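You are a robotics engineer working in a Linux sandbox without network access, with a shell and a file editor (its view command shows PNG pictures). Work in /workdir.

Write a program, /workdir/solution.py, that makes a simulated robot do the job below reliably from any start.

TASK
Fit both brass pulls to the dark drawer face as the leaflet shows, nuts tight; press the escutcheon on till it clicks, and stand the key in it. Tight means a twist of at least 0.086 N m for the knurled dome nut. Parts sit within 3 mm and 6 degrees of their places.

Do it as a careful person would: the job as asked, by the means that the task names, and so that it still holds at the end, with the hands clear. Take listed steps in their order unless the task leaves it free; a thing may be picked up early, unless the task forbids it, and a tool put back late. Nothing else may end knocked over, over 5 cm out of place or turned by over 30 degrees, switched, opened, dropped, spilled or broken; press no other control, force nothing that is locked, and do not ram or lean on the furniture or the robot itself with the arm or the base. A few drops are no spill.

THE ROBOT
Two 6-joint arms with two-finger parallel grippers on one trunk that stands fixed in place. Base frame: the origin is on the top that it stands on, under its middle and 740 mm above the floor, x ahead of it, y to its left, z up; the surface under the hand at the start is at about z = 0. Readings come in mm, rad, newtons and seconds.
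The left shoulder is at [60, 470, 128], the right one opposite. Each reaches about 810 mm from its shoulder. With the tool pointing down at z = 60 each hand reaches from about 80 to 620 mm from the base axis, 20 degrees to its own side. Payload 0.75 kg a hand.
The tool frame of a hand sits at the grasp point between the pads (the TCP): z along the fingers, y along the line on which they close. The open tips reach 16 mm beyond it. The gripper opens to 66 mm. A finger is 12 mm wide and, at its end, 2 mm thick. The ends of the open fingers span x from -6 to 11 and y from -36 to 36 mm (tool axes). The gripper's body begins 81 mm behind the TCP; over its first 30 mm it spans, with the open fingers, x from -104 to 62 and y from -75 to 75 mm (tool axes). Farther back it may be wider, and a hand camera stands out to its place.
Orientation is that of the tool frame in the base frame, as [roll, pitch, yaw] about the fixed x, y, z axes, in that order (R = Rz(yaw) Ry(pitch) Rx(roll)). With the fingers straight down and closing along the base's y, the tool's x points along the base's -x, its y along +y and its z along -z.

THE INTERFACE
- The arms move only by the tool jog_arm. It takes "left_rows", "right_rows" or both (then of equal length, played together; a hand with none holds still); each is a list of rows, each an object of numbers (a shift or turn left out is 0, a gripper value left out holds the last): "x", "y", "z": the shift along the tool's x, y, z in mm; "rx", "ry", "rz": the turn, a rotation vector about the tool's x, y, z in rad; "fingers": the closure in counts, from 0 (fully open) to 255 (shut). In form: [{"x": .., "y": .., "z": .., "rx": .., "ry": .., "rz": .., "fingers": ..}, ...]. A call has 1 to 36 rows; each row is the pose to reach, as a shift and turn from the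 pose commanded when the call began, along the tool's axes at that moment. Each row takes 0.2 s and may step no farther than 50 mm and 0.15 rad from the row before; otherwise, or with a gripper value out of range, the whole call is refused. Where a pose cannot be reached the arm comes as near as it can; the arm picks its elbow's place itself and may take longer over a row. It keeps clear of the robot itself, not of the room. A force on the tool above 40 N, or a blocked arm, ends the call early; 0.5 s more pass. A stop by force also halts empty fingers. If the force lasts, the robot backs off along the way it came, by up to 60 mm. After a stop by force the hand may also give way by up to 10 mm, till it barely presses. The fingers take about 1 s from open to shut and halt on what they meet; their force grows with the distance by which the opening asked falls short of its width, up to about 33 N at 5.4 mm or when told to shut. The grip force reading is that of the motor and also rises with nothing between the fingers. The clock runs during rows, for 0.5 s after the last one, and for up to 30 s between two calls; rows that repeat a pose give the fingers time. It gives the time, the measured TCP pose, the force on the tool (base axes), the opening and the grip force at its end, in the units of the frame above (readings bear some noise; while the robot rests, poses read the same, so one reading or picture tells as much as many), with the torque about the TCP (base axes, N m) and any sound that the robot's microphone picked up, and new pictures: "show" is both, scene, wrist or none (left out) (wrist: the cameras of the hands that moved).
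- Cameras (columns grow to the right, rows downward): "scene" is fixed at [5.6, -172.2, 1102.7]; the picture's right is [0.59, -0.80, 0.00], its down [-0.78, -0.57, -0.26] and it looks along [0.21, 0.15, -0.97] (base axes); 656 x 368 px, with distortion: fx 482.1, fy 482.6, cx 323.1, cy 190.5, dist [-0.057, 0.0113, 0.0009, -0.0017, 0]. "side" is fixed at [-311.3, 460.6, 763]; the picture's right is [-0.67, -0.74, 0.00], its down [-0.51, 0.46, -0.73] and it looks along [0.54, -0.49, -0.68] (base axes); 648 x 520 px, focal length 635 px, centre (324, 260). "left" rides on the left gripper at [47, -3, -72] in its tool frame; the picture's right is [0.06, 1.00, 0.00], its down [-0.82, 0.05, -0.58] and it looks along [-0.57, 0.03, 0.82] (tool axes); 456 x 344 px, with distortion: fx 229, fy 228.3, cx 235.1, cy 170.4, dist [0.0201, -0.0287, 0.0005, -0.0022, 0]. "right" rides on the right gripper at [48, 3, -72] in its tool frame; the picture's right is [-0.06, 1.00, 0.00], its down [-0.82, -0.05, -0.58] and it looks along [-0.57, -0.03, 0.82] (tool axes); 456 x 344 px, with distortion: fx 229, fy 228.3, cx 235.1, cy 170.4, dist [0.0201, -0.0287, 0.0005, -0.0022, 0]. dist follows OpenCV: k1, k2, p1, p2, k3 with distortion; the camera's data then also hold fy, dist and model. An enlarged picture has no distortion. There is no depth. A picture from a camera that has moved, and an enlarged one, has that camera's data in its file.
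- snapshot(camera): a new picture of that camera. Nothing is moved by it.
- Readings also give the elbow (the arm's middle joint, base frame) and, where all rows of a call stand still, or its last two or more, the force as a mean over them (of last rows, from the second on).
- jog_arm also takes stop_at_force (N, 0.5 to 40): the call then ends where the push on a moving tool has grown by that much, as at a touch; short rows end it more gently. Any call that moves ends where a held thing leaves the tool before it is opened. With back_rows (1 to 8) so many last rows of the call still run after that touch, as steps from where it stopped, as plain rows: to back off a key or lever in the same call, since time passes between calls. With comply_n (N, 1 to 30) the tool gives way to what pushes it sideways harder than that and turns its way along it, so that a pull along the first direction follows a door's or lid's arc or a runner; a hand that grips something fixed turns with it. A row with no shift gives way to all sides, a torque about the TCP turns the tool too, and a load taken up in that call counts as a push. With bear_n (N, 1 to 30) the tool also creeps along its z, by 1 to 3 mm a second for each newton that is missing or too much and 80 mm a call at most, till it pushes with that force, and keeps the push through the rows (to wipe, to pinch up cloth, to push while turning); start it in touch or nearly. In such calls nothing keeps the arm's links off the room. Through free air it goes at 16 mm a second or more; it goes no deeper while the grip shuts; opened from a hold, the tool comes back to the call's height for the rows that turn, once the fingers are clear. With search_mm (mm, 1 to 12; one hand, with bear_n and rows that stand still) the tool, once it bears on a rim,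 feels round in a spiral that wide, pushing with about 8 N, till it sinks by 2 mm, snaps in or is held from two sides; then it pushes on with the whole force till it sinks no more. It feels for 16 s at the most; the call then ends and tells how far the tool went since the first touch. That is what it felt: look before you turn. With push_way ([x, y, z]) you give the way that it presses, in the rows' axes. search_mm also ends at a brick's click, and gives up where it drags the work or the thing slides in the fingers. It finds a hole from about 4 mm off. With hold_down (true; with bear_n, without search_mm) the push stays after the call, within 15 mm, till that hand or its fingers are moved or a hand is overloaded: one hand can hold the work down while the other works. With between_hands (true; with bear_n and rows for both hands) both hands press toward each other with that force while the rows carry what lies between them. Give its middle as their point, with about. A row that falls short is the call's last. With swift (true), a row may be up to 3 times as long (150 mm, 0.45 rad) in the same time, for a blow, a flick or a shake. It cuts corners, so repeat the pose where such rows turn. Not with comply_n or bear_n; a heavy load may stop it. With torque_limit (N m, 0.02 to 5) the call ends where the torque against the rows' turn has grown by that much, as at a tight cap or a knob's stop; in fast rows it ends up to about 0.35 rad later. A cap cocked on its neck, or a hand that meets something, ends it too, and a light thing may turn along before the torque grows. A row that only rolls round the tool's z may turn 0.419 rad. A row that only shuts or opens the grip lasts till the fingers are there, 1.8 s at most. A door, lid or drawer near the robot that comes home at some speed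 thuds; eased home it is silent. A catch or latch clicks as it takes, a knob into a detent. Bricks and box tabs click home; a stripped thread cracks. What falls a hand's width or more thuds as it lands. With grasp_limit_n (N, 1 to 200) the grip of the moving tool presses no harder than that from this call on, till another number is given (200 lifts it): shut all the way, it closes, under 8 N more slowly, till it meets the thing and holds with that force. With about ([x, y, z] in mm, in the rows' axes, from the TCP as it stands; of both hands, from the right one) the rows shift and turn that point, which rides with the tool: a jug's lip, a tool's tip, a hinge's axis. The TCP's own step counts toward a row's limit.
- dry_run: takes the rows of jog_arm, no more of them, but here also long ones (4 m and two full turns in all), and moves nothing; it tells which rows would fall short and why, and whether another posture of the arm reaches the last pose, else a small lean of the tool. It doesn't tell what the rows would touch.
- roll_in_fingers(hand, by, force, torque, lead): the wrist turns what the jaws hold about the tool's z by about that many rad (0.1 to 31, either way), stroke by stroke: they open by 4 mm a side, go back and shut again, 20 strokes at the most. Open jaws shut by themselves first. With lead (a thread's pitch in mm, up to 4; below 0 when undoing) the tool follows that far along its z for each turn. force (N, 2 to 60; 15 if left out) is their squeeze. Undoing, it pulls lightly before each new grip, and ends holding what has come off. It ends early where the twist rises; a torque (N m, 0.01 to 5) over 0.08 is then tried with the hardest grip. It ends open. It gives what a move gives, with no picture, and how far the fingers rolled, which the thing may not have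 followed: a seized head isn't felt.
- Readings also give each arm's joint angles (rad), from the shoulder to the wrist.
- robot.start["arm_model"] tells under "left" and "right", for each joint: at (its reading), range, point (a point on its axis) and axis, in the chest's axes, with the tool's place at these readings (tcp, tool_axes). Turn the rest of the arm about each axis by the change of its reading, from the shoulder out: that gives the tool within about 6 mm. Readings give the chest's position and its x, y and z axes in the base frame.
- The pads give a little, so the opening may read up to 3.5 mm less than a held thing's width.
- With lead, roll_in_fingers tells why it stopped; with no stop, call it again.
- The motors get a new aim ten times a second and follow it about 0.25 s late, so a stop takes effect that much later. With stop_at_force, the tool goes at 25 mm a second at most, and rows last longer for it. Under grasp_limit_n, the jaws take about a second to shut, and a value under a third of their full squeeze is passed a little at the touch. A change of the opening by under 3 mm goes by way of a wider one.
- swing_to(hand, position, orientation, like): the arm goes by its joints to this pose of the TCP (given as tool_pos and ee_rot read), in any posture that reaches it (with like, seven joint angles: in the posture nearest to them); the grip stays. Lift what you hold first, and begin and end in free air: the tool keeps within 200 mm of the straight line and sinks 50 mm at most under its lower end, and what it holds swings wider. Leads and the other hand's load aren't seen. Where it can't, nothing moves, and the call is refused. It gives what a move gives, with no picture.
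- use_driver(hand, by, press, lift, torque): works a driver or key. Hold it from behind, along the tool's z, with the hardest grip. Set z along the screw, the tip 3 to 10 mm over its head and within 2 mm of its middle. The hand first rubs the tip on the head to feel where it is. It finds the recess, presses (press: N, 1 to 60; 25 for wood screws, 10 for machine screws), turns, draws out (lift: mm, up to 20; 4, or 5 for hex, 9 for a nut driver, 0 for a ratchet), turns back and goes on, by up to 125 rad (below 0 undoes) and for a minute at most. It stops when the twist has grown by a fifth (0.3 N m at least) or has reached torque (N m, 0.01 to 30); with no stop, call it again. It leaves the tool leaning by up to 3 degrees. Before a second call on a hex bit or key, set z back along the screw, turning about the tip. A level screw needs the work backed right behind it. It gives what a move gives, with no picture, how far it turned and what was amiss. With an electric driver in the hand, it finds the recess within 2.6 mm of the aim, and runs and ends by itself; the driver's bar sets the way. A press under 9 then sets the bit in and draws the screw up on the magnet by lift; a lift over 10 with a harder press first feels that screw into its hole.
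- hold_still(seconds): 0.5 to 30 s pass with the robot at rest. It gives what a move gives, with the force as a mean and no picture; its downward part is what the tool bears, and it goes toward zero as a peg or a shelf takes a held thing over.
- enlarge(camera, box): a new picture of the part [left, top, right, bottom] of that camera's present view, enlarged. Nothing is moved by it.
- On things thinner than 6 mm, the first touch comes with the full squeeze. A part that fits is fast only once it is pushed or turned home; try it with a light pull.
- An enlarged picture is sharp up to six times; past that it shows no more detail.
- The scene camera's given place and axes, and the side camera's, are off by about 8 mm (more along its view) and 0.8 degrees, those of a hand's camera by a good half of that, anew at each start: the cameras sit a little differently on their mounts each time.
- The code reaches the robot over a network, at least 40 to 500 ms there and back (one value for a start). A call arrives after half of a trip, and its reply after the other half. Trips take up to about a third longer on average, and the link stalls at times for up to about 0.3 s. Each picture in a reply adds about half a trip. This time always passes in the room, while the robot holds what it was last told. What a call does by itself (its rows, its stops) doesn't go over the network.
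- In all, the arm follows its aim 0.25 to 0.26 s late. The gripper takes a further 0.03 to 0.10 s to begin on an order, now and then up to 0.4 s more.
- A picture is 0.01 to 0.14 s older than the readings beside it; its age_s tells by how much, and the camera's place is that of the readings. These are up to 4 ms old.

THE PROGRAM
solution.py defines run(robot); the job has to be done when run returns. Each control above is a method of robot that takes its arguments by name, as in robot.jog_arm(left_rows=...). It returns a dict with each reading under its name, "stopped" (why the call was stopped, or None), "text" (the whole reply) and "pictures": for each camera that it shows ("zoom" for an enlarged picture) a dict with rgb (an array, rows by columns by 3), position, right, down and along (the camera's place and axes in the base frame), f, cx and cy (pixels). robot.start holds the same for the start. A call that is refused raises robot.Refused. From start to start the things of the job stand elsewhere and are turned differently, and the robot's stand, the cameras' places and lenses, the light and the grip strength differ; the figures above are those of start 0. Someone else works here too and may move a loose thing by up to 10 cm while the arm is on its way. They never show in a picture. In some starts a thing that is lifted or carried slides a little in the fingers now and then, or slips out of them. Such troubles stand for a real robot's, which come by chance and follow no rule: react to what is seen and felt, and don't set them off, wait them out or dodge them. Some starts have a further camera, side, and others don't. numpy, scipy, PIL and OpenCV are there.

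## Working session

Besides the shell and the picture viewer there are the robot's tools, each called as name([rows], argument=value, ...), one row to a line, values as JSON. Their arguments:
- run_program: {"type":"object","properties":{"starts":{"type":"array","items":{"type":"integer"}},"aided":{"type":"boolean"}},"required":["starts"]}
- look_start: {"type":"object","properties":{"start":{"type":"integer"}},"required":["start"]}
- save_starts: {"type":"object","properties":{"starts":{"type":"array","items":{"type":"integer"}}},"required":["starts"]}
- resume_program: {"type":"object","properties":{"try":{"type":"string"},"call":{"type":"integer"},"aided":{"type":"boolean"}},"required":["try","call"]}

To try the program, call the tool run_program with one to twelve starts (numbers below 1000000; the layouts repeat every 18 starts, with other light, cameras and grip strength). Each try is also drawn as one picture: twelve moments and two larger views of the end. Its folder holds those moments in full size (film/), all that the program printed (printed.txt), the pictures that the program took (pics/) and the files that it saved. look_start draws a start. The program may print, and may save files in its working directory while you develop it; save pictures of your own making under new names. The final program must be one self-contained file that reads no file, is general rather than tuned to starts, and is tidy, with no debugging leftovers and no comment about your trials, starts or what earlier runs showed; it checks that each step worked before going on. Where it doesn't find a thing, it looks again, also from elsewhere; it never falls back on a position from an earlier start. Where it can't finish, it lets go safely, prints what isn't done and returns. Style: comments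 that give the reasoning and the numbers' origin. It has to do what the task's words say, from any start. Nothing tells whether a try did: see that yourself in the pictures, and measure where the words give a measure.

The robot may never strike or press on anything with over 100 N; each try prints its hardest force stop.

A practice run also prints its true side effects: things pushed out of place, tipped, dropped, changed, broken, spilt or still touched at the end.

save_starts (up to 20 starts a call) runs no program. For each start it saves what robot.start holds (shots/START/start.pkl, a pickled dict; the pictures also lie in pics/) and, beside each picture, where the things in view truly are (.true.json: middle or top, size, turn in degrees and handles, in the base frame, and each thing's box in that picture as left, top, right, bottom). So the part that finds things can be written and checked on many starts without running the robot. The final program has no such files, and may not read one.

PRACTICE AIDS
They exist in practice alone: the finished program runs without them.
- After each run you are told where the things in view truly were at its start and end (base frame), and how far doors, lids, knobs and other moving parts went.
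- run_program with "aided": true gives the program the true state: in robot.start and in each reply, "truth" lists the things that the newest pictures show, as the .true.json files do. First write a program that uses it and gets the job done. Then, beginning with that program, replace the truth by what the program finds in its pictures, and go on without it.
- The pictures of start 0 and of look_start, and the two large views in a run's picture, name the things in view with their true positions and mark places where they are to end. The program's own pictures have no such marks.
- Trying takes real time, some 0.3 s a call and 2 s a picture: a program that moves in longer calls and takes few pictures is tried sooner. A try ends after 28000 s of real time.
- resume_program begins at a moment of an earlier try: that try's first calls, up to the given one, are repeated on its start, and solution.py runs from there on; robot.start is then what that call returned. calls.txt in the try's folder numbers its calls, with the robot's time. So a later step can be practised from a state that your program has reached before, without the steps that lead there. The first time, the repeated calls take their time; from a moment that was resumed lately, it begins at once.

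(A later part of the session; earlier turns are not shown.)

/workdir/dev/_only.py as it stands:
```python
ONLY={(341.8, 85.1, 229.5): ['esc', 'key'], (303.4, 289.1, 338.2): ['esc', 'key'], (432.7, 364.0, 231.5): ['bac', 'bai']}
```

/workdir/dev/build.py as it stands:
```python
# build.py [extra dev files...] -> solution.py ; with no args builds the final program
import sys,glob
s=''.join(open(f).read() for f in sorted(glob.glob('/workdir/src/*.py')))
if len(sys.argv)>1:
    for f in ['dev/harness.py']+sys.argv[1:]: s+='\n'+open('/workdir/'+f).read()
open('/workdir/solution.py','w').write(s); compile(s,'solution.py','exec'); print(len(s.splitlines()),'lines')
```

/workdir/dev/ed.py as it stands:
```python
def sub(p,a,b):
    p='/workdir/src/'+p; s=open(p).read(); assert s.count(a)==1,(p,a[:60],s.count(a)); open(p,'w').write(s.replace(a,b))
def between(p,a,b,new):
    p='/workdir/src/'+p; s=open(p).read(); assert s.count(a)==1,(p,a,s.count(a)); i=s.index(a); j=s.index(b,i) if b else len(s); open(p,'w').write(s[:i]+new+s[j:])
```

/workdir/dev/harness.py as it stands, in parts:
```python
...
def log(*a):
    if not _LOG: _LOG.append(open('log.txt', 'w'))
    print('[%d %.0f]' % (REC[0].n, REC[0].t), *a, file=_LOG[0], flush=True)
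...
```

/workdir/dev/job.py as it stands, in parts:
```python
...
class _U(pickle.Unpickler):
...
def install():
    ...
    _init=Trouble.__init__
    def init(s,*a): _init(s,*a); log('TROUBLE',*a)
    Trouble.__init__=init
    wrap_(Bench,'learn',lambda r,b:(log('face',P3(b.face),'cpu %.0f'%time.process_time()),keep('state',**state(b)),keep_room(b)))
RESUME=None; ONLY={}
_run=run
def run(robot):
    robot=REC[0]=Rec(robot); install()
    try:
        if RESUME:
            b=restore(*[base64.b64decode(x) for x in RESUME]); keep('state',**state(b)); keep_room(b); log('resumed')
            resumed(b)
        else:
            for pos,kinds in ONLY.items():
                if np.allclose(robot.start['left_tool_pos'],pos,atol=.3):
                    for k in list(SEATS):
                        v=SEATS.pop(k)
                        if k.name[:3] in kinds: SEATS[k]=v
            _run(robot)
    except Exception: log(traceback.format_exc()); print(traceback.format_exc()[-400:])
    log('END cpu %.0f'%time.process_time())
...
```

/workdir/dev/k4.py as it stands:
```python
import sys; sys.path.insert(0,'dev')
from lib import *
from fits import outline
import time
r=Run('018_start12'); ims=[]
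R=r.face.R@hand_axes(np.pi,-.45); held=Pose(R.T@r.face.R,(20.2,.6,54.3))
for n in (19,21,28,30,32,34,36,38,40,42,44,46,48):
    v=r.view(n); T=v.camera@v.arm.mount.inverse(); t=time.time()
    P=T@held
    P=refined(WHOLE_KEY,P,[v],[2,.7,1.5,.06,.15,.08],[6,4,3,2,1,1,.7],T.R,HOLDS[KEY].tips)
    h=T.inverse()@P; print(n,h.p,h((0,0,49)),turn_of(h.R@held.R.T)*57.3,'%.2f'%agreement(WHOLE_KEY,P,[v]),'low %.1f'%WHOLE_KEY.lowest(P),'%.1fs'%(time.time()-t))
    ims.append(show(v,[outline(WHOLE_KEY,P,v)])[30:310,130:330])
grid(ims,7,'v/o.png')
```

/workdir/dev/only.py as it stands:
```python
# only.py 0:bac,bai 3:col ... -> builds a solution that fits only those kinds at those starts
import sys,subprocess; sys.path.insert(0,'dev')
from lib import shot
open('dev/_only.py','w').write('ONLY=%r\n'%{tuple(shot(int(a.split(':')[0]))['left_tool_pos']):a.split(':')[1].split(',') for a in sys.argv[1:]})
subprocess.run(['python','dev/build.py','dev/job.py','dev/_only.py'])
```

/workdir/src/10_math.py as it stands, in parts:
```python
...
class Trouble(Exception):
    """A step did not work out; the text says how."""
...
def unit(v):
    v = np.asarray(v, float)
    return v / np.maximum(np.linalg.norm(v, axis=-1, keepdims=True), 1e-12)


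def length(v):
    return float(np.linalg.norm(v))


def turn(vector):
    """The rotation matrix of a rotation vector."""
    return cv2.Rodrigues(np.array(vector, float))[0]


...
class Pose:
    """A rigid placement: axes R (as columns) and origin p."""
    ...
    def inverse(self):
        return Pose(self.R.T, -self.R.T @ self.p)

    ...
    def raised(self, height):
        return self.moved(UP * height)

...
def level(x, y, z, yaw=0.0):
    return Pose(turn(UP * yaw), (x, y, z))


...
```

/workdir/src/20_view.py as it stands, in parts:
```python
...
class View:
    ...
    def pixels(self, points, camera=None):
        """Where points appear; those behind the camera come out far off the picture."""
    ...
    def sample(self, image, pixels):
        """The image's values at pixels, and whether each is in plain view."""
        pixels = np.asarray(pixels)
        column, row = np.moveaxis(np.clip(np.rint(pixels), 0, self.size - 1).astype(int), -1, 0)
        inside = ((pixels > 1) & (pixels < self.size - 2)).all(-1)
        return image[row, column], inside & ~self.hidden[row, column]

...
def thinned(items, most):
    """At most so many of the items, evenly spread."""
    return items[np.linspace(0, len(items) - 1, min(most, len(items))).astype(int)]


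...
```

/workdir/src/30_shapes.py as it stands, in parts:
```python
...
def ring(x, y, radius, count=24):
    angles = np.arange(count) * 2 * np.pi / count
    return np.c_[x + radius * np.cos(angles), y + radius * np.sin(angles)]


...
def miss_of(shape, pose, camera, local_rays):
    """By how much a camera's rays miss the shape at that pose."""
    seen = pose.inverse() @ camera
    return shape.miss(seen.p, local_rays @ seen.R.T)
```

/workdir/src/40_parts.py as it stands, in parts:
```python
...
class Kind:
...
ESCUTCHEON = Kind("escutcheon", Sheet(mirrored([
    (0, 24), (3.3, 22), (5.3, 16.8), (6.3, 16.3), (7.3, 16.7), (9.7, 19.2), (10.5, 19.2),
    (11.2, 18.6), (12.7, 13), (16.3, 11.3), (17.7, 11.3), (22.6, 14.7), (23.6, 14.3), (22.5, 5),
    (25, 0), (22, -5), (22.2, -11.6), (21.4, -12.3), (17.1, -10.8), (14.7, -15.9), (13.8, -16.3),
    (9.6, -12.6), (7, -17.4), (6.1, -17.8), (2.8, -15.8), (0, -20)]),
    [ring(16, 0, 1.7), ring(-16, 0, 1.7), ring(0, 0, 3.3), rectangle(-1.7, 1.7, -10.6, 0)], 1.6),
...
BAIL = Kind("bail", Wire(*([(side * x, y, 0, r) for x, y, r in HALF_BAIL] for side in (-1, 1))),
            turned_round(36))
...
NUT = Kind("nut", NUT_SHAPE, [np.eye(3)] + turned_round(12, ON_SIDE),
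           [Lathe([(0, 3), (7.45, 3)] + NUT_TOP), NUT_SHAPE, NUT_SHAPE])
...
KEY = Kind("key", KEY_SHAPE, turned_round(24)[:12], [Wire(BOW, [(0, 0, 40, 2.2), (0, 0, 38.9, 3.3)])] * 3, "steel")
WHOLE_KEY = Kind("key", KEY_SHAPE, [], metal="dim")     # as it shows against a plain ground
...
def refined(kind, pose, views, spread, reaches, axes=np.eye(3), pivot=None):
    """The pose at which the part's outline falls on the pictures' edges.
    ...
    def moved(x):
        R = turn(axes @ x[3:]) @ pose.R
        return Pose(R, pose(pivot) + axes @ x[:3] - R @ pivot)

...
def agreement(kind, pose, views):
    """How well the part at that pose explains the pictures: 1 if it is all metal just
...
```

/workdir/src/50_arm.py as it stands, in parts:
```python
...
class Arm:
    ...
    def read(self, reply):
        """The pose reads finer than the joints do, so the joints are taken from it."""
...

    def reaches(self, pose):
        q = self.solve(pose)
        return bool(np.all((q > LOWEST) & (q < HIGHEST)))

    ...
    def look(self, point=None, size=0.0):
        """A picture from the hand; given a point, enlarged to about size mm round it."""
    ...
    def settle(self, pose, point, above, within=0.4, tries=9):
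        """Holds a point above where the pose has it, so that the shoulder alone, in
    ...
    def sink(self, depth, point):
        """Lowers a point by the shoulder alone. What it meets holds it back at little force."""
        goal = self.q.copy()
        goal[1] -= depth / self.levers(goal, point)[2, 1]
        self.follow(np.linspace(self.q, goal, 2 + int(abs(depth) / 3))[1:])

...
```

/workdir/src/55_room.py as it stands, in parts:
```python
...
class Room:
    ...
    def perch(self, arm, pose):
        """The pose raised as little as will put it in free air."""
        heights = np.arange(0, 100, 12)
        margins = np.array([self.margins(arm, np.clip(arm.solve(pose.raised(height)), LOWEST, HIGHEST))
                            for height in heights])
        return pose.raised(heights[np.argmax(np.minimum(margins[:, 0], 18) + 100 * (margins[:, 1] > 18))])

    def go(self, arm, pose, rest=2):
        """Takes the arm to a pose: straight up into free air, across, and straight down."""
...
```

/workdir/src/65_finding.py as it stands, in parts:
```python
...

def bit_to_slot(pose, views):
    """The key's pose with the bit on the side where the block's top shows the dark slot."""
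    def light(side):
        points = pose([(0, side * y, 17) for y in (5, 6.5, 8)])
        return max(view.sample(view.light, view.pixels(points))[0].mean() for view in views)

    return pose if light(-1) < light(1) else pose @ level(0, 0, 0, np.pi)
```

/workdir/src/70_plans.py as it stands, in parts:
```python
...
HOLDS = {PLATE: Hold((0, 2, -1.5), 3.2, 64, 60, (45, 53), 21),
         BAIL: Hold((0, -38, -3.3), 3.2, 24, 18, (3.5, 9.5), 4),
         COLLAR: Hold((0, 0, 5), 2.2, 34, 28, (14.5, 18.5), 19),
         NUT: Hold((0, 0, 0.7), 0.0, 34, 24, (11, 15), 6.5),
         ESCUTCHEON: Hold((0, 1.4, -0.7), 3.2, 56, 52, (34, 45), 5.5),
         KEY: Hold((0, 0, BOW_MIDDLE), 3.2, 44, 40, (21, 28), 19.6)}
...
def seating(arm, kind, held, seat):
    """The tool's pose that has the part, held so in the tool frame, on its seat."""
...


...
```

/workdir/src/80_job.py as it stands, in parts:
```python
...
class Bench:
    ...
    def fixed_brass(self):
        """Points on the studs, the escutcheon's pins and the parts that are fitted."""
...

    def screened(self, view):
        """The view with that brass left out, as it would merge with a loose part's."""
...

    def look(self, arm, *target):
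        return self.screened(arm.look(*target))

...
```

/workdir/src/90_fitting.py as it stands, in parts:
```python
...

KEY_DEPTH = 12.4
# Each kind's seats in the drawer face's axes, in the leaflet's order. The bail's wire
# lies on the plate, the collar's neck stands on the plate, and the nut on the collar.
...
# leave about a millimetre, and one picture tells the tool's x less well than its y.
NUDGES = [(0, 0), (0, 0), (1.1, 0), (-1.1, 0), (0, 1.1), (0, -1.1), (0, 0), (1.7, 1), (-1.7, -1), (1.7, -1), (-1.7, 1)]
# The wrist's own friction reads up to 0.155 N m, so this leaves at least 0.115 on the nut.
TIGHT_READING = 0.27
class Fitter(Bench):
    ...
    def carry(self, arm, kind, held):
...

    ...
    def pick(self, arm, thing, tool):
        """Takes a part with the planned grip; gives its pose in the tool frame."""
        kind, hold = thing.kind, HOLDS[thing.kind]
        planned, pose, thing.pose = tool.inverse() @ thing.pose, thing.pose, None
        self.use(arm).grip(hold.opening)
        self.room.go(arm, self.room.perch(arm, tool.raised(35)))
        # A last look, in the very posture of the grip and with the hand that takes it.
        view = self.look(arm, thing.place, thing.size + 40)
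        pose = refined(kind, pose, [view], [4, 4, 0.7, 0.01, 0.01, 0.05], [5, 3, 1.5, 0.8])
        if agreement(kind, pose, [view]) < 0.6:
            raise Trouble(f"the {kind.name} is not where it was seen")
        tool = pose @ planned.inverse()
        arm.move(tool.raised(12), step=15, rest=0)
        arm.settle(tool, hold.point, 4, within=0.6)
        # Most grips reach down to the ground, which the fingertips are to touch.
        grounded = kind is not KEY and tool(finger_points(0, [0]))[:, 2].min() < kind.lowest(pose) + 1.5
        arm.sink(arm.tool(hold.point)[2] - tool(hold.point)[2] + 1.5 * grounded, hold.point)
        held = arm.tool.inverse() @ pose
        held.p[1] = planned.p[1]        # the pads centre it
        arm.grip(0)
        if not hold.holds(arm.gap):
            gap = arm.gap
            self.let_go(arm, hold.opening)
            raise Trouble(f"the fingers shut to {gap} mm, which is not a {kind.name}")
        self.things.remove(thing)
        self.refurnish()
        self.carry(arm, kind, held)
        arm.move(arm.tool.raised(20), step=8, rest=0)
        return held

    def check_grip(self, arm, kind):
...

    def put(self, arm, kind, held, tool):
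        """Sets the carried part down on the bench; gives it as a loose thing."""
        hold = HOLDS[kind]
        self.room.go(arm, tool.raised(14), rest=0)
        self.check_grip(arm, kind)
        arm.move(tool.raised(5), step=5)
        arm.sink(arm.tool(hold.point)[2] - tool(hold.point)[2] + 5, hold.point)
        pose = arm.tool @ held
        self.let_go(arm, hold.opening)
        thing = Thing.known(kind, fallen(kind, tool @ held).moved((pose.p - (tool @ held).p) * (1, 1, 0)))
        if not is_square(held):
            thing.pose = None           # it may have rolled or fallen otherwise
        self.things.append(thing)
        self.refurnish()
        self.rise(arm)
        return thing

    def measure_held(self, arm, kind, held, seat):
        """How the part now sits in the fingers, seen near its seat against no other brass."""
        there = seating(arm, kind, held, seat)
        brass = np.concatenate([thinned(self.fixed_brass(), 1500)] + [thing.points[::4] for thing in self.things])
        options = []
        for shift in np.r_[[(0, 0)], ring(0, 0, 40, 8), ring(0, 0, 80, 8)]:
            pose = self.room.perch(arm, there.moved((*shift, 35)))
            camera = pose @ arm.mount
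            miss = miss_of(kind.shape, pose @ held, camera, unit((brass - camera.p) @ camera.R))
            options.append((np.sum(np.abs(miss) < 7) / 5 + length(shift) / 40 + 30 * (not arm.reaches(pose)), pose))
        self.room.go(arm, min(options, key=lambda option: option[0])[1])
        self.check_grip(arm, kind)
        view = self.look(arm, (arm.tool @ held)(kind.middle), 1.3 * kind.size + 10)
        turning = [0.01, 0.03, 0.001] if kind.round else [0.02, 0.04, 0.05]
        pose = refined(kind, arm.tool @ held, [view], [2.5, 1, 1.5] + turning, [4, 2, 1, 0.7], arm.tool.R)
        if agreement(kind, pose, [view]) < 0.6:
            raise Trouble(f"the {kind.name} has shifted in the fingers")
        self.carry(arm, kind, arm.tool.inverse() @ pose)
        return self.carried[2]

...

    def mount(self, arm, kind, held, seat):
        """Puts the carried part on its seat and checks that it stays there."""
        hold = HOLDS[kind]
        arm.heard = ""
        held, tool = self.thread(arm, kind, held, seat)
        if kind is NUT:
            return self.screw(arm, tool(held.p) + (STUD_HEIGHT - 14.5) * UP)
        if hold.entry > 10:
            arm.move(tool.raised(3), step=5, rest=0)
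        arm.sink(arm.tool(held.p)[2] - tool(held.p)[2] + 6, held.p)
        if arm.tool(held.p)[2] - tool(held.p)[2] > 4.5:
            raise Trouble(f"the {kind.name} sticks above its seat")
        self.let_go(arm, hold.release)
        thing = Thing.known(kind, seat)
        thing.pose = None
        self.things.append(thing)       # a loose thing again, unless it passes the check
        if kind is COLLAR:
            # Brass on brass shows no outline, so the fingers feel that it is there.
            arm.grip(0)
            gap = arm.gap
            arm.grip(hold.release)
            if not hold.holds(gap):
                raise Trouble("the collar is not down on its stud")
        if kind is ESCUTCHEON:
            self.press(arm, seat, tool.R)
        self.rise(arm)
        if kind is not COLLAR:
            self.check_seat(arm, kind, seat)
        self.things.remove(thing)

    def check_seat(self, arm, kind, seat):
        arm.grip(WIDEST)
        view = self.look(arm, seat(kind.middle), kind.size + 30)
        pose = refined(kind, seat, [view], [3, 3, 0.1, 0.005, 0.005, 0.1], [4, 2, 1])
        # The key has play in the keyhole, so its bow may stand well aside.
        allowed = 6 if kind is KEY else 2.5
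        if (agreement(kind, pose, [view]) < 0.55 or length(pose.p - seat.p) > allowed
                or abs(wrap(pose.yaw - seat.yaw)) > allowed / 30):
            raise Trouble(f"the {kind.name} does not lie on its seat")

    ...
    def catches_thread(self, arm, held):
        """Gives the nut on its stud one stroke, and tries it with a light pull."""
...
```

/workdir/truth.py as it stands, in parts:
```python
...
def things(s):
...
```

```bash
cd /workdir && python - <<'E'
import sys; sys.path.insert(0,'dev')
from ed import *
between('65_finding.py','def bit_to_slot(',None,'''def bit_to_slot(pose, views):
    """The key's pose with the bit on the side where the block's top shows the dark slot."""
    def light(side):
        points = pose([(0, side * y, 17) for y in (5, 6.5, 8)])
        return max(view.sample(view.light, view.pixels(points))[0].mean() for view in views)

    return pose if light(-1) < light(1) else pose @ level(0, 0, 0, np.pi)


def in_hand(kind, pose, view, axes, pivot):
    """(score, pose) of a held part that is about at that pose; axes are the tool's.

    The pads fix it across their faces, but it may slide and turn between them."""
    if kind is not KEY:
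        turning = [0.01, 0.03, 0.001] if kind.round else [0.02, 0.04, 0.05]
        pose = refined(kind, pose, [view], [2.5, 1, 1.5] + turning, [4, 2, 1, 0.7], axes, pivot)
        return agreement(kind, pose, [view]), pose
    # Held by two points of its bow, the key swings easily and may have gone far.
    fits = []
    for swing in (-0.24, -0.12, 0, 0.12, 0.24):
        R = turn(axes[:, 1] * swing) @ pose.R
        fit = Pose(R, pose(pivot) - R @ pivot)
        for reaches in ([5, 3, 2], [2, 1, 0.7]):
            fit = refined(WHOLE_KEY, fit, [view], [2, 0.7, 1.5, 0.06, 0.1, 0.08], reaches, axes, pivot)
        fits.append((agreement(WHOLE_KEY, fit, [view]), fit))
    return max(fits, key=lambda item: item[0])
''')
between('90_fitting.py','KEY_DEPTH = 12.4','# Each kind','KEY_DEPTH = 18.0         # of the keyhole\n')
between('90_fitting.py','NUDGES = [','# The wrist','''NUDGES = [(0, 0), (0, 0), (1, 0), (-1, 0), (0, 1), (0, -1),
          (0, 0), (1, 1), (-1, -1), (1, -1), (-1, 1), (2, 0), (-2, 0)]
''')
between('90_fitting.py','    def measure_held(','    def mount(','''    def showing(self, arm, kind, held, seat):
        """A pose near the seat at which the held part stands out from what lies below it."""
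        there = seating(arm, kind, held, seat)
        if kind is KEY:     # over the strip of bare wood in front of the escutcheon
            return there.moved(self.face.R @ (0, -40, KEY_DEPTH + 25) + 25 * there.R[:, 0] * (1, 1, 0))
        brass = np.concatenate([thinned(self.fixed_brass(), 1500)] + [thing.points[::4] for thing in self.things])
        options = []
        for shift in np.r_[[(0, 0)], ring(0, 0, 40, 8), ring(0, 0, 80, 8)]:
            pose = self.room.perch(arm, there.moved((*shift, 35)))
            camera = pose @ arm.mount
            miss = miss_of(kind.shape, pose @ held, camera, unit((brass - camera.p) @ camera.R))
            options.append((np.sum(np.abs(miss) < 7) / 5 + length(shift) / 40 + 30 * (not arm.reaches(pose)), pose))
        return min(options, key=lambda option: option[0])[1]

    def measure_held(self, arm, kind, held, seat):
        """How the part now sits in the fingers, as its pose in the tool frame."""
        self.room.go(arm, self.showing(arm, kind, held, seat))
        self.check_grip(arm, kind)
        view = self.look(arm, (arm.tool @ held)(kind.middle), 1.3 * kind.size + 10, kind.metal)
        score, pose = in_hand(kind, arm.tool @ held, view, arm.tool.R, HOLDS[kind].tips)
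        if score < 0.6:
            raise Trouble(f"the {kind.name} has shifted in the fingers")
        self.carry(arm, kind, arm.tool.inverse() @ pose)
        return self.carried[2]

    # -- putting on

    def thread(self, arm, kind, held, seat):
        """Starts a part on its studs or pins, or in its hole; gives (held, tool seated)."""
        hold = HOLDS[kind]
        for nudge in NUDGES:
            afresh = nudge == (0, 0) or kind is KEY
            if afresh:
                held = self.measure_held(arm, kind, held, seat)
            tool = seating(arm, kind, held, seat)
            tool = tool.moved(tool.R @ (*nudge, 0) * (1, 1, 0))
            entry = tool.raised(hold.entry)
            if afresh:
                self.room.go(arm, entry.raised(10), rest=0)
            arm.settle(entry, held.p, 2.5)
            self.check_grip(arm, kind)
            if self.goes_on(arm, kind, held, entry):
                return held, tool
            arm.sink(arm.over(entry, held.p) - 4.5, held.p)
        raise Trouble(f"the {kind.name} does not go on")

    def goes_on(self, arm, kind, held, entry):
        """Lowers the part past its entry, and tells whether it went.

        The command goes 7 mm below the first touch. If the part stands on something,
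        that makes a push of only some newtons, and the tool reads 1 to 3 mm lower."""
        arm.sink(9.5, held.p)
        if kind is NUT:
            return self.catches_thread(arm, held)
        if kind is BAIL:        # it has only 4 mm to go, so the picture has to tell
            return True
        if arm.over(entry, held.p) > -3.5:
            return False
        if kind is ESCUTCHEON:
            return True
        arm.sink(5, held.p)
        return arm.over(entry, held.p) < -7.5

''')
sub('90_fitting.py','arm.sink(arm.tool(hold.point)[2] - tool(hold.point)[2] + 1.5 * grounded, hold.point)','arm.sink(arm.over(tool, hold.point) + 1.5 * grounded, hold.point)')
sub('90_fitting.py','arm.sink(arm.tool(hold.point)[2] - tool(hold.point)[2] + 5, hold.point)','arm.sink(arm.over(tool, hold.point) + 5, hold.point)')
sub('90_fitting.py','''        arm.sink(arm.tool(held.p)[2] - tool(held.p)[2] + 6, held.p)
        if arm.tool(held.p)[2] - tool(held.p)[2] > 4.5:''','''        arm.sink(arm.over(tool, held.p) + 6, held.p)
        if arm.over(tool, held.p) > 4.5:''')
sub('90_fitting.py','view = self.look(arm, seat(kind.middle), kind.size + 30)','view = self.look(arm, seat(kind.middle), kind.size + 30, kind.metal)')
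sub('50_arm.py','''    def reaches(self, pose):''','''    def over(self, pose, point):
        """How much higher a point (tool axes) is than the pose would have it."""
        return float(self.tool(point)[2] - pose(point)[2])

    def reaches(self, pose):''')
sub('80_job.py','''    def look(self, arm, *target):
        return self.screened(arm.look(*target))''','''    def look(self, arm, point=None, size=0.0, metal="brass"):
        view = arm.look(point, size)
        return self.screened(view) if metal == "brass" else view''')
s=open('dev/k4.py').read()
s=s.replace("P=refined(WHOLE_KEY,P,[v],[2,.7,1.5,.06,.15,.08],[6,4,3,2,1,1,.7],T.R,HOLDS[KEY].tips)","_,P=in_hand(KEY,P,v,T.R,HOLDS[KEY].tips)")
open('dev/k4.py','w').write(s)
E
python dev/k4.py; python - <<'E'
import sys; sys.path.insert(0,'/workdir')
import truth
for s in range(18):
    T=truth.things(s); k=[t for t in T if 'key' in t['name']]
    print(s,k and k[0]['centre'][1],end='; ')
E
```

```text
19 [16.56 -0.95 55.43] [ 0.78 -0.01  9.05] [ 3.11 -7.05  4.68] 0.78 low 46.5 3.0s
21 [16.66 -1.02 55.61] [ 0.78 -0.01  9.27] [ 3.16 -6.92  4.58] 0.99 low 55.8 2.1s
28 [16.73 -0.9  55.4 ] [ 0.92 -0.01  9.03] [ 3.13 -6.99  4.88] 0.96 low 38.1 1.7s
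30 [17.71 -0.36 55.  ] [0.82 0.   9.01] [ 2.62 -5.64  5.1 ] 0.96 low 35.9 2.1s
32 [20.18  0.19 54.05] [ 0.67 -0.01  9.1 ] [ 2.59 -2.31  6.22] 0.95 low 35.9 2.4s
34 [20.16  0.18 54.05] [ 0.68 -0.01  9.09] [ 2.53 -2.35  6.06] 0.95 low 35.8 2.3s
36 [20.16  0.18 54.02] [ 0.7  -0.02  9.05] [ 2.56 -2.37  6.15] 0.95 low 35.9 2.5s
38 [22.41  0.42 53.09] [ 0.48 -0.03  9.28] [2.94 0.85 7.18] 0.96 low 35.7 2.2s
40 [22.39  0.4  53.12] [ 0.46 -0.05  9.3 ] [2.87 0.83 7.03] 0.99 low 42.6 2.4s
42 [25.29  0.23 51.37] [ 0.17 -0.08  9.3 ] [3.92 5.08 8.05] 0.95 low 35.1 2.3s
44 [24.83 -0.   51.53] [ 0.24 -0.07  9.15] [4.33 4.34 8.31] 0.92 low 51.7 2.4s
46 [24.81  0.04 51.62] [ 0.17 -0.05  9.27] [4.3  4.41 8.33] 0.87 low 48.1 1.8s
48 [24.87 -0.03 51.67] [ 0.3  -0.13  9.27] [4.01 4.3  7.81] 0.72 low 22.6 2.0s
0 -456.0; 1 -256.0; 2 -306.0; 3 -356.0; 4 -356.0; 5 -356.0; 6 -306.0; 7 -456.0; 8 -356.0; 9 -306.0; 10 -356.0; 11 -306.0; 12 -256.0; 13 -356.0; 14 -356.0; 15 -306.0; 16 -256.0; 17 -406.0; 
```

```bash
cd /workdir && python - <<'E'
p='dev/job.py'; s=open(p).read()
s=s.replace("def init(s,*a): _init(s,*a); log('TROUBLE',*a)","""def init(s,*a):
        _init(s,*a); log('TROUBLE',*a); S['t']=S.get('t',0)+1
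        if S['t']>MOST: raise RuntimeError('too many troubles')""").replace("RESUME=None; ONLY={}","RESUME=None; ONLY={}; MOST=8")
s=s.replace("print(traceback.format_exc()[-400:])","print(traceback.format_exc()[-120:])")
open(p,'w').write(s)
E
python dev/only.py 1:esc,key 2:esc,key 8:esc,key 17:esc,key
```

```text
2241 lines
```

run_program(starts=[0,5,10,1,2,8])

```text
start 0: the program ran to its end; ended at 548 s after 324 calls; force stops 8, the hardest at 57 N; side effects: none; picture: runs/019_start0/film.png
truly, at the start (base frame, mm): brass backplate middle [264.0, 273.0, 22.0], turned -91.0 degrees; brass bail middle [182.0, 193.0, 3.0], turned 118.0 degrees; brass backplate middle [344.0, 230.0, 22.0], turned -106.0 degrees; brass bail middle [193.0, 348.0, 3.0], turned 79.0 degrees; brass pivot collar middle [232.0, -111.0, 6.0], turned 123.0 degrees; brass pivot collar middle [338.0, -319.0, 15.0], turned -172.0 degrees; brass pivot collar middle [433.0, -373.0, 6.0], turned 175.0 degrees; brass pivot collar middle [321.0, -469.0, 15.0], turned -122.0 degrees; steel drawer key middle [363.0, -456.0, 41.0], turned -90.0 degrees; knurled dome nut middle [379.0, -87.0, 7.0], turned -153.0 degrees; knurled dome nut middle [181.0, -108.0, 7.0], turned -96.0 degrees; knurled dome nut middle [119.0, -166.0, 7.0], turned 129.0 degrees; knurled dome nut middle [197.0, -527.0, 7.0], turned -42.0 degrees; brass escutcheon middle [289.0, -384.0, 10.0], turned -112.0 degrees; brasses leaflet middle [553.0, -115.0, 133.0], turned -87.0 degrees; work gloves middle [598.0, 349.0, 13.0], turned -70.0 degrees
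truly, at the end (base frame, mm): brass backplate middle [321.0, -204.0, 39.0], turned -90.0 degrees; brass bail middle [182.0, 193.0, 3.0], turned 118.0 degrees; brass backplate middle [321.0, 4.0, 39.0], turned -90.0 degrees; brass bail middle [193.0, 348.0, 3.0], turned 79.0 degrees; brass pivot collar middle [232.0, -111.0, 6.0], turned 123.0 degrees; brass pivot collar middle [338.0, -319.0, 15.0], turned -172.0 degrees; brass pivot collar middle [433.0, -373.0, 6.0], turned 175.0 degrees; brass pivot collar middle [321.0, -469.0, 15.0], turned -122.0 degrees; steel drawer key middle [363.0, -456.0, 41.0], turned -90.0 degrees; knurled dome nut middle [181.0, -108.0, 7.0], turned -96.0 degrees; knurled dome nut middle [119.0, -166.0, 7.0], turned 129.0 degrees; knurled dome nut middle [197.0, -527.0, 7.0], turned -42.0 degrees; brass escutcheon middle [289.0, -384.0, 10.0], turned -112.0 degrees; magnifying glass middle [630.0, -560.0, 9.0], turned -115.0 degrees; work gloves middle [598.0, 349.0, 13.0], turned -70.0 degrees; brasses leaflet middle [553.0, -115.0, 133.0], turned -87.0 degrees
Trying again, as the backplate sticks above its seat.
Trying again, as the left arm stopped: stopped in row 3 (left hand): the force on the tool passed its limit at 47 N (the readings are from after the stop); the commanded pose is now the measured one.
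Trying again, as the left arm stopped: stopped in row 3 (left hand): the force on the tool passed its limit at 57 N (the readings are from after the stop); the commanded pose is now the measured one.
Trying again, as the left arm stopped: stopped in row 3 (left hand): the force on the tool passed its limit at 48 N (the readings are from after the stop); the commanded pose is now the measured one.
Trying again, as the left arm stopped: stopped in row 3 (left hand): the force on the tool passed its limit at 48 N (the readings are from after the stop); the commanded pose is now the measured one.
Trying again, as the left arm stopped: stopped in row 3 (left hand): the force on the tool passed its limit at 47 N (the readings are from after the stop); the commanded pose is now the measured one.
Trying again, as the left arm stopped: stopped in row 3 (left hand): the force on the tool passed its limit at 56 N (the readings are from after the stop); the commanded pose is now the measured one.
Trying again, as the left arm stopped: stopped in row 3 (left hand): the force on the tool passed its limit at 46 N (the readings are from after the stop); the commanded pose is now the measured one.
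eError('too many troubles')
                    ^^^^^^^^^^^^^^^^^^^^^^^^^^^^^^^^^^^^^^^
RuntimeError: too many troubles

start 5: the program ran to its end; ended at 904 s after 538 calls; force stops 0; side effects: none; picture: runs/019_start5/film.png
truly, at the start (base frame, mm): brass backplate middle [222.0, 371.0, 22.0], turned -99.0 degrees; brass bail middle [147.0, 175.0, 3.0], turned -165.0 degrees; brass backplate middle [326.0, 370.0, 19.0], turned -84.0 degrees; brass bail middle [330.0, 234.0, 17.0], turned -78.0 degrees; brass pivot collar middle [213.0, -253.0, 15.0], turned -92.0 degrees; brass pivot collar middle [195.0, -476.0, 6.0], turned -75.0 degrees; brass pivot collar middle [236.0, -357.0, 15.0], turned -12.0 degrees; brass pivot collar middle [341.0, -97.0, 6.0], turned 13.0 degrees; steel drawer key middle [313.0, -356.0, 41.0], turned -90.0 degrees; knurled dome nut middle [334.0, -53.0, 7.0], turned 119.0 degrees; knurled dome nut middle [192.0, -20.0, 7.0], turned -122.0 degrees; knurled dome nut middle [348.0, -190.0, 7.0], turned -30.0 degrees; knurled dome nut middle [147.0, -196.0, 7.0], turned 162.0 degrees; brass escutcheon middle [311.0, -252.0, 20.0], turned -80.0 degrees; brasses leaflet middle [496.0, -2.0, 133.0], turned -96.0 degrees
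truly, at the end (base frame, mm): brass backplate middle [271.0, 105.0, 39.0], turned -90.0 degrees; brass bail middle [249.0, -105.0, 40.0], turned -90.0 degrees; brass backplate middle [271.0, -106.0, 39.0], turned -90.0 degrees; brass bail middle [249.0, 106.0, 40.0], turned -89.0 degrees; brass pivot collar middle [213.0, -253.0, 15.0], turned -92.0 degrees; brass pivot collar middle [195.0, -476.0, 6.0], turned -75.0 degrees; brass pivot collar middle [236.0, -357.0, 15.0], turned -12.0 degrees; brass pivot collar middle [341.0, -97.0, 6.0], turned 13.0 degrees; steel drawer key middle [313.0, -356.0, 41.0], turned -90.0 degrees; knurled dome nut middle [334.0, -53.0, 7.0], turned 119.0 degrees; knurled dome nut middle [192.0, -20.0, 7.0], turned -122.0 degrees; knurled dome nut middle [348.0, -190.0, 7.0], turned -30.0 degrees; knurled dome nut middle [147.0, -196.0, 7.0], turned 162.0 degrees; brass escutcheon middle [311.0, -252.0, 20.0], turned -80.0 degrees; work gloves middle [548.0, 449.0, 13.0], turned -70.0 degrees; magnifying glass middle [580.0, -460.0, 9.0], turned -115.0 degrees
Trying again, as the fingers shut to 0.0 mm, which is not a backplate.
Trying again, as the left arm stopped: stopped in row 1 (left hand): the held thing left the tool; the commanded pose is now the measured one.
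Trying again, as the fingers shut to 0.0 mm, which is not a collar.
Trying again, as the fingers shut to 0.1 mm, which is not a collar.
Trying again, as the fingers shut to 0.1 mm, which is not a collar.
Trying again, as the fingers shut to 0.0 mm, which is not a collar.
Trying again, as the fingers shut to 0.0 mm, which is not a collar.
Trying again, as the fingers shut to 0.1 mm, which is not a collar.
eError('too many troubles')
                    ^^^^^^^^^^^^^^^^^^^^^^^^^^^^^^^^^^^^^^^
RuntimeError: too many troubles

start 10: the program ran to its end; ended at 1745 s after 920 calls; force stops 3, the hardest at 48 N; side effects: none; picture: runs/019_start10/film.png
truly, at the start (base frame, mm): brass backplate middle [269.0, 370.0, 22.0], turned -91.0 degrees; brass bail middle [179.0, 64.0, 3.0], turned 169.0 degrees; brass backplate middle [354.0, 371.0, 22.0], turned -83.0 degrees; brass bail middle [182.0, 300.0, 3.0], turned 129.0 degrees; brass pivot collar middle [401.0, -268.0, 15.0], turned -77.0 degrees; brass pivot collar middle [232.0, -3.0, 6.0], turned 178.0 degrees; brass pivot collar middle [431.0, -185.0, 6.0], turned -69.0 degrees; brass pivot collar middle [72.0, -205.0, 6.0], turned 0.0 degrees; steel drawer key middle [363.0, -356.0, 41.0], turned -90.0 degrees; knurled dome nut middle [124.0, -292.0, 7.0], turned 80.0 degrees; knurled dome nut middle [132.0, -19.0, 7.0], turned -41.0 degrees; knurled dome nut middle [381.0, -32.0, 7.0], turned 122.0 degrees; knurled dome nut middle [354.0, -463.0, 7.0], turned 69.0 degrees; brass escutcheon middle [296.0, -280.0, 10.0], turned -125.0 degrees; brasses leaflet middle [579.0, 60.0, 133.0], turned -91.0 degrees
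truly, at the end (base frame, mm): brass backplate middle [320.0, -105.0, 39.0], turned -90.0 degrees; brass bail middle [299.0, -105.0, 40.0], turned -90.0 degrees; brass backplate middle [320.0, 104.0, 39.0], turned -90.0 degrees; brass bail middle [299.0, 104.0, 40.0], turned -90.0 degrees; brass pivot collar middle [319.0, -143.0, 44.0], turned -18.0 degrees; brass pivot collar middle [319.0, 143.0, 44.0], turned 125.0 degrees; brass pivot collar middle [320.0, 67.0, 44.0], turned -37.0 degrees; brass pivot collar middle [319.0, -67.0, 44.0], turned -32.0 degrees; steel drawer key middle [363.0, -356.0, 41.0], turned -90.0 degrees; knurled dome nut middle [364.0, -193.0, 7.0], turned -92.0 degrees; knurled dome nut middle [319.0, 67.0, 58.0], turned 155.0 degrees; knurled dome nut middle [319.0, -143.0, 58.0], turned -109.0 degrees; brass escutcheon middle [296.0, -280.0, 10.0], turned -125.0 degrees; work gloves middle [598.0, 449.0, 13.0], turned -70.0 degrees; magnifying glass middle [630.0, -460.0, 9.0], turned -115.0 degrees; brasses leaflet middle [579.0, 60.0, 133.0], turned -91.0 degrees
Trying again, as the right arm stopped: stopped in row 4 (right hand): the held thing left the tool; the commanded pose is now the measured one.
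Trying again, as the right arm stopped: stopped in row 10 (right hand): the force on the tool passed its limit at 48 N (the readings are from after the stop); the commanded pose is now the measured one.
Trying again, as the right arm stopped: stopped in row 11 (right hand): the force on the tool passed its limit at 47 N (the readings are from after the stop); the commanded pose is now the measured one.
Trying again, as the right arm stopped: stopped in row 10 (right hand): the force on the tool passed its limit at 48 N (the readings are from after the stop); the commanded pose is now the measured one.
Trying again, as the fingers shut to 0.0 mm, which is not a nut.
Trying again, as there is no way to take the nut and set it down.
Trying again, as there is no way to take the nut and set it down.
Trying again, as there is no way to take the nut and set it down.
eError('too many troubles')
                    ^^^^^^^^^^^^^^^^^^^^^^^^^^^^^^^^^^^^^^^
RuntimeError: too many troubles

start 1: the program ran to its end; ended at 458 s after 271 calls; force stops 0; side effects: none; picture: runs/019_start1/film.png
truly, at the start (base frame, mm): brass backplate middle [277.0, 423.0, 22.0], turned -89.0 degrees; brass bail middle [369.0, 302.0, 11.0], turned 160.0 degrees; brass backplate middle [371.0, 423.0, 22.0], turned -94.0 degrees; brass bail middle [183.0, 288.0, 3.0], turned -179.0 degrees; brass pivot collar middle [408.0, 133.0, 6.0], turned 157.0 degrees; brass pivot collar middle [138.0, 42.0, 6.0], turned 154.0 degrees; brass pivot collar middle [72.0, -275.0, 6.0], turned -138.0 degrees; brass pivot collar middle [434.0, -300.0, 6.0], turned -156.0 degrees; steel drawer key middle [363.0, -256.0, 41.0], turned -90.0 degrees; knurled dome nut middle [207.0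, 132.0, 7.0], turned -111.0 degrees; knurled dome nut middle [336.0, -221.0, 16.0], turned 121.0 degrees; knurled dome nut middle [242.0, 160.0, 7.0], turned 17.0 degrees; knurled dome nut middle [277.0, -242.0, 16.0], turned 47.0 degrees; brass escutcheon middle [356.0, -161.0, 20.0], turned -96.0 degrees; brasses leaflet middle [569.0, 110.0, 133.0], turned -93.0 degrees
truly, at the end (base frame, mm): brass backplate middle [277.0, 423.0, 22.0], turned -89.0 degrees; brass bail middle [369.0, 302.0, 11.0], turned 160.0 degrees; brass backplate middle [371.0, 423.0, 22.0], turned -94.0 degrees; brass bail middle [183.0, 288.0, 3.0], turned -179.0 degrees; brass pivot collar middle [408.0, 133.0, 6.0], turned 157.0 degrees; brass pivot collar middle [138.0, 42.0, 6.0], turned 154.0 degrees; brass pivot collar middle [72.0, -275.0, 6.0], turned -138.0 degrees; brass pivot collar middle [434.0, -300.0, 6.0], turned -156.0 degrees; steel drawer key middle [327.0, 101.0, 48.0], turned -90.0 degrees; knurled dome nut middle [207.0, 132.0, 7.0], turned -111.0 degrees; knurled dome nut middle [302.0, -156.0, 16.0], turned 106.0 degrees; knurled dome nut middle [242.0, 160.0, 7.0], turned 17.0 degrees; knurled dome nut middle [277.0, -242.0, 16.0], turned 47.0 degrees; brass escutcheon middle [329.0, 100.0, 37.0], turned -90.0 degrees; work gloves middle [598.0, 549.0, 13.0], turned -70.0 degrees; brasses leaflet middle [569.0, 110.0, 133.0], turned -93.0 degrees
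Trying again, as the key does not lie on its seat.
n.py", line 1784, in find
    raise Missing(f"no {kind.name} is to be found")
<run_path>.Missing: no key is to be found

start 2: the program ran to its end; ended at 591 s after 276 calls; force stops 0; side effects: none; picture: runs/019_start2/film.png
truly, at the start (base frame, mm): brass backplate middle [233.0, 416.0, 22.0], turned -80.0 degrees; brass bail middle [125.0, 94.0, 3.0], turned 9.0 degrees; brass backplate middle [307.0, 435.0, 22.0], turned -90.0 degrees; brass bail middle [347.0, 310.0, 12.0], turned 52.0 degrees; brass pivot collar middle [419.0, -211.0, 6.0], turned 101.0 degrees; brass pivot collar middle [335.0, -129.0, 6.0], turned 9.0 degrees; brass pivot collar middle [75.0, -294.0, 6.0], turned -102.0 degrees; brass pivot collar middle [130.0, -46.0, 6.0], turned -76.0 degrees; steel drawer key middle [313.0, -306.0, 41.0], turned -90.0 degrees; knurled dome nut middle [126.0, -175.0, 7.0], turned 151.0 degrees; knurled dome nut middle [248.0, -196.0, 16.0], turned -83.0 degrees; knurled dome nut middle [335.0, -389.0, 7.0], turned -23.0 degrees; knurled dome nut middle [193.0, 45.0, 7.0], turned 168.0 degrees; brass escutcheon middle [311.0, -214.0, 20.0], turned -87.0 degrees; brasses leaflet middle [473.0, 32.0, 133.0], turned -86.0 degrees; work gloves middle [548.0, 499.0, 13.0], turned -70.0 degrees
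truly, at the end (base frame, mm): brass backplate middle [233.0, 416.0, 22.0], turned -80.0 degrees; brass bail middle [125.0, 94.0, 3.0], turned 9.0 degrees; brass backplate middle [307.0, 435.0, 22.0], turned -90.0 degrees; brass bail middle [347.0, 310.0, 12.0], turned 52.0 degrees; brass pivot collar middle [335.0, -129.0, 6.0], turned 9.0 degrees; brass pivot collar middle [75.0, -294.0, 6.0], turned -102.0 degrees; brass pivot collar middle [130.0, -46.0, 6.0], turned -76.0 degrees; steel drawer key middle [276.0, 49.0, 48.0], turned -90.0 degrees; knurled dome nut middle [126.0, -175.0, 7.0], turned 151.0 degrees; knurled dome nut middle [248.0, -196.0, 16.0], turned -83.0 degrees; knurled dome nut middle [335.0, -389.0, 7.0], turned -23.0 degrees; knurled dome nut middle [193.0, 45.0, 7.0], turned 168.0 degrees; brass escutcheon middle [279.0, 50.0, 37.0], turned -90.0 degrees; work gloves middle [548.0, 499.0, 13.0], turned -70.0 degrees; magnifying glass middle [580.0, -410.0, 9.0], turned -115.0 degrees
Trying again, as the key does not lie on its seat.
n.py", line 1784, in find
    raise Missing(f"no {kind.name} is to be found")
<run_path>.Missing: no key is to be found

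start 8: the program ran to its end; ended at 445 s after 289 calls; force stops 0; side effects: none; picture: runs/019_start8/film.png
truly, at the start (base frame, mm): brass backplate middle [273.0, 373.0, 22.0], turned -87.0 degrees; brass bail middle [161.0, 65.0, 3.0], turned 67.0 degrees; brass backplate middle [381.0, 368.0, 19.0], turned -85.0 degrees; brass bail middle [178.0, 193.0, 3.0], turned -169.0 degrees; brass pivot collar middle [290.0, -372.0, 15.0], turned 159.0 degrees; brass pivot collar middle [308.0, -189.0, 6.0], turned -91.0 degrees; brass pivot collar middle [193.0, -414.0, 6.0], turned 110.0 degrees; brass pivot collar middle [497.0, -290.0, 6.0], turned 56.0 degrees; steel drawer key middle [363.0, -356.0, 41.0], turned -90.0 degrees; knurled dome nut middle [240.0, -70.0, 7.0], turned -177.0 degrees; knurled dome nut middle [375.0, -68.0, 7.0], turned 7.0 degrees; knurled dome nut middle [174.0, -335.0, 7.0], turned -94.0 degrees; knurled dome nut middle [163.0, -198.0, 7.0], turned 117.0 degrees; brass escutcheon middle [291.0, -301.0, 10.0], turned -117.0 degrees; brasses leaflet middle [535.0, -9.0, 133.0], turned -86.0 degrees
truly, at the end (base frame, mm): brass backplate middle [273.0, 373.0, 22.0], turned -87.0 degrees; brass bail middle [161.0, 65.0, 3.0], turned 67.0 degrees; brass backplate middle [381.0, 368.0, 19.0], turned -85.0 degrees; brass bail middle [178.0, 193.0, 3.0], turned -169.0 degrees; brass pivot collar middle [290.0, -372.0, 15.0], turned 159.0 degrees; brass pivot collar middle [308.0, -189.0, 6.0], turned -91.0 degrees; brass pivot collar middle [193.0, -414.0, 6.0], turned 110.0 degrees; brass pivot collar middle [497.0, -290.0, 6.0], turned 56.0 degrees; steel drawer key middle [325.0, 0.0, 48.0], turned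 -91.0 degrees; knurled dome nut middle [240.0, -70.0, 7.0], turned -177.0 degrees; knurled dome nut middle [375.0, -68.0, 7.0], turned 7.0 degrees; knurled dome nut middle [174.0, -335.0, 7.0], turned -94.0 degrees; knurled dome nut middle [163.0, -198.0, 7.0], turned 117.0 degrees; brass escutcheon middle [328.0, 0.0, 37.0], turned -90.0 degrees; work gloves middle [598.0, 449.0, 13.0], turned -70.0 degrees; magnifying glass middle [630.0, -460.0, 9.0], turned -115.0 degrees
Trying again, as the key does not lie on its seat.
n.py", line 1784, in find
    raise Missing(f"no {kind.name} is to be found")
<run_path>.Missing: no key is to be found
```

```bash
cd /workdir; grep -n "MOUNT bail" runs/019_start0/log.txt; sed -n '/MOUNT backplate/,$p' runs/019_start0/log.txt | cut -c1-150 | grep -v "!!" | head -90 | tail -62
```

```text
[185 298]    fit check_seat backplate [320.2   7.7  35.9] y-89 t0 0.98
[185 298] DONE backplate
[185 298] CHECK backplate
[187 302]  sighted left [179. 193.  10.] 70 -> (array([179., 194.,  10.]), 70)
[190 304]  identify ['bac', 'bai', 'esc'] [179. 194.  10.] -> 0.95 bail [164.5 184.4   2.1] y119 t3
[192 309]  sighted left [166.   6.   1.] 104 -> (array([167.,  12.,  10.]), 96)
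[195 312]  identify ['bac', 'bai'] [167.  12.  10.] -> 0.99 backplate [166.2   4.   -1.3] y-40 t1
[195 312]  PICK backplate right [166.2   4.   -1.3] y-40 t1 tool t1 q5 2.1
[199 326]    fit pick backplate [166.4   3.5  -0.8] y-40 t0 0.98
[201 329]    settle 0.33 in 1 [0.2 0.5 3.3]
[202 330]    sink 4.8 [0.4 0.4 2.3] [-1 -4  7]
[203 332]    shut 49.0
[204 333]   held [ 3.2 -2.  16.8] y180 t180 gap 49.0 32.4
[204 333] CHECK mount backplate
[204 333]  MOUNT backplate right [ 323.7 -201.8   36. ]
[206 338]    fit in_hand backplate [ 402.9 -202.3   71.4] y-90 t0 0.93
[206 338]   in hand moved [-0.3 -0.1 -0.5] [0.3 0.2 0.2] gap 49.0
[209 343]    settle 0.26 in 2 [0.6 0.5 3. ]
[210 345]    sink 9.5 [-0.3 -0.5 -6.3] [ 0 -2  1]
[211 346]    sink 5.0 [ -0.6  -1.1 -11.8] [-3 -3  0]
[213 349]    sink 8.3 [ -0.4  -0.5 -21.3] [-4 -5 10]
[218 354]    fit check_seat backplate [ 323.4 -201.5   36. ] y-89 t0 0.97
[218 354] DONE backplate
[218 354] CHECK bail
[218 354]  PICK bail left [171.6 353.8   2.3] y80 t4 tool t4 q5 -2.1
[222 367]    fit pick bail [171.4 353.8   2.3] y80 t4 0.97
[226 372] TROUBLE the left arm stopped: stopped in row 3 (left hand): the force on the tool passed its limit at 47 N (the readings are from after the 
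[226 372] CHECK recover
[229 376] CHECK bail
[232 383]  sighted left [185. 351.   4.] 72 -> (array([186., 353.,  10.]), 70)
[235 386]  identify ['bac', 'bai', 'esc'] [186. 353.  10.] -> 0.95 bail [171.5 353.7   2.3] y80 t4
[235 386]  PICK bail left [171.5 353.7   2.3] y80 t4 tool t4 q5 -2.1
[238 396]    fit pick bail [171.4 353.8   2.3] y80 t4 0.96
[240 399] TROUBLE the left arm stopped: stopped in row 3 (left hand): the force on the tool passed its limit at 57 N (the readings are from after the 
[240 399] CHECK recover
[243 402] CHECK bail
[246 409]  sighted left [185. 351.   4.] 72 -> (array([185., 353.,  10.]), 70)
[249 412]  identify ['bac', 'bai', 'esc'] [185. 353.  10.] -> 0.97 bail [171.4 353.8   2.8] y80 t3
[249 412]  PICK bail left [171.4 353.8   2.8] y80 t3 tool t3 q5 -2.1
[252 420]    fit pick bail [171.3 353.7   2.7] y80 t3 0.96
[254 423] TROUBLE the left arm stopped: stopped in row 3 (left hand): the force on the tool passed its limit at 48 N (the readings are from after the 
[254 423] CHECK recover
[257 426] CHECK bail
[260 432]  sighted left [185. 351.   4.] 72 -> (array([184., 350.,  10.]), 70)
[263 434]  identify ['bac', 'bai', 'esc'] [184. 350.  10.] -> 0.98 bail [171.6 353.9   2.6] y80 t4
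[263 434]  PICK bail left [171.6 353.9   2.6] y80 t4 tool t4 q5 -2.2
[266 444]    fit pick bail [171.4 354.2   2.5] y80 t3 0.97
[268 447] TROUBLE the left arm stopped: stopped in row 3 (left hand): the force on the tool passed its limit at 48 N (the readings are from after the 
[268 447] CHECK recover
[271 451] CHECK bail
[274 458]  sighted left [185. 351.   4.] 72 -> (array([186., 353.,  10.]), 70)
[277 461]  identify ['bac', 'bai', 'esc'] [186. 353.  10.] -> 0.97 bail [171.6 353.8   2.3] y80 t4
[277 461]  PICK bail left [171.6 353.8   2.3] y80 t4 tool t4 q5 -2.1
[280 470]    fit pick bail [171.2 353.9   2.4] y80 t3 0.96
[282 473] TROUBLE the left arm stopped: stopped in row 3 (left hand): the force on the tool passed its limit at 47 N (the readings are from after the 
[282 473] CHECK recover
[285 477] CHECK bail
[288 482]  sighted left [185. 351.   4.] 72 -> (array([184., 350.,  10.]), 70)
[291 484]  identify ['bac', 'bai', 'esc'] [184. 350.  10.] -> 0.98 bail [171.4 353.9   2.7] y80 t3
[291 484]  PICK bail left [171.4 353.9   2.7] y80 t3 tool t3 q5 -2.1
[294 495]    fit pick bail [171.4 353.9   2.6] y80 t3 0.95
[296 498] TROUBLE the left arm stopped: stopped in row 3 (left hand): the force on the tool passed its limit at 56 N (the readings are from after the 
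```

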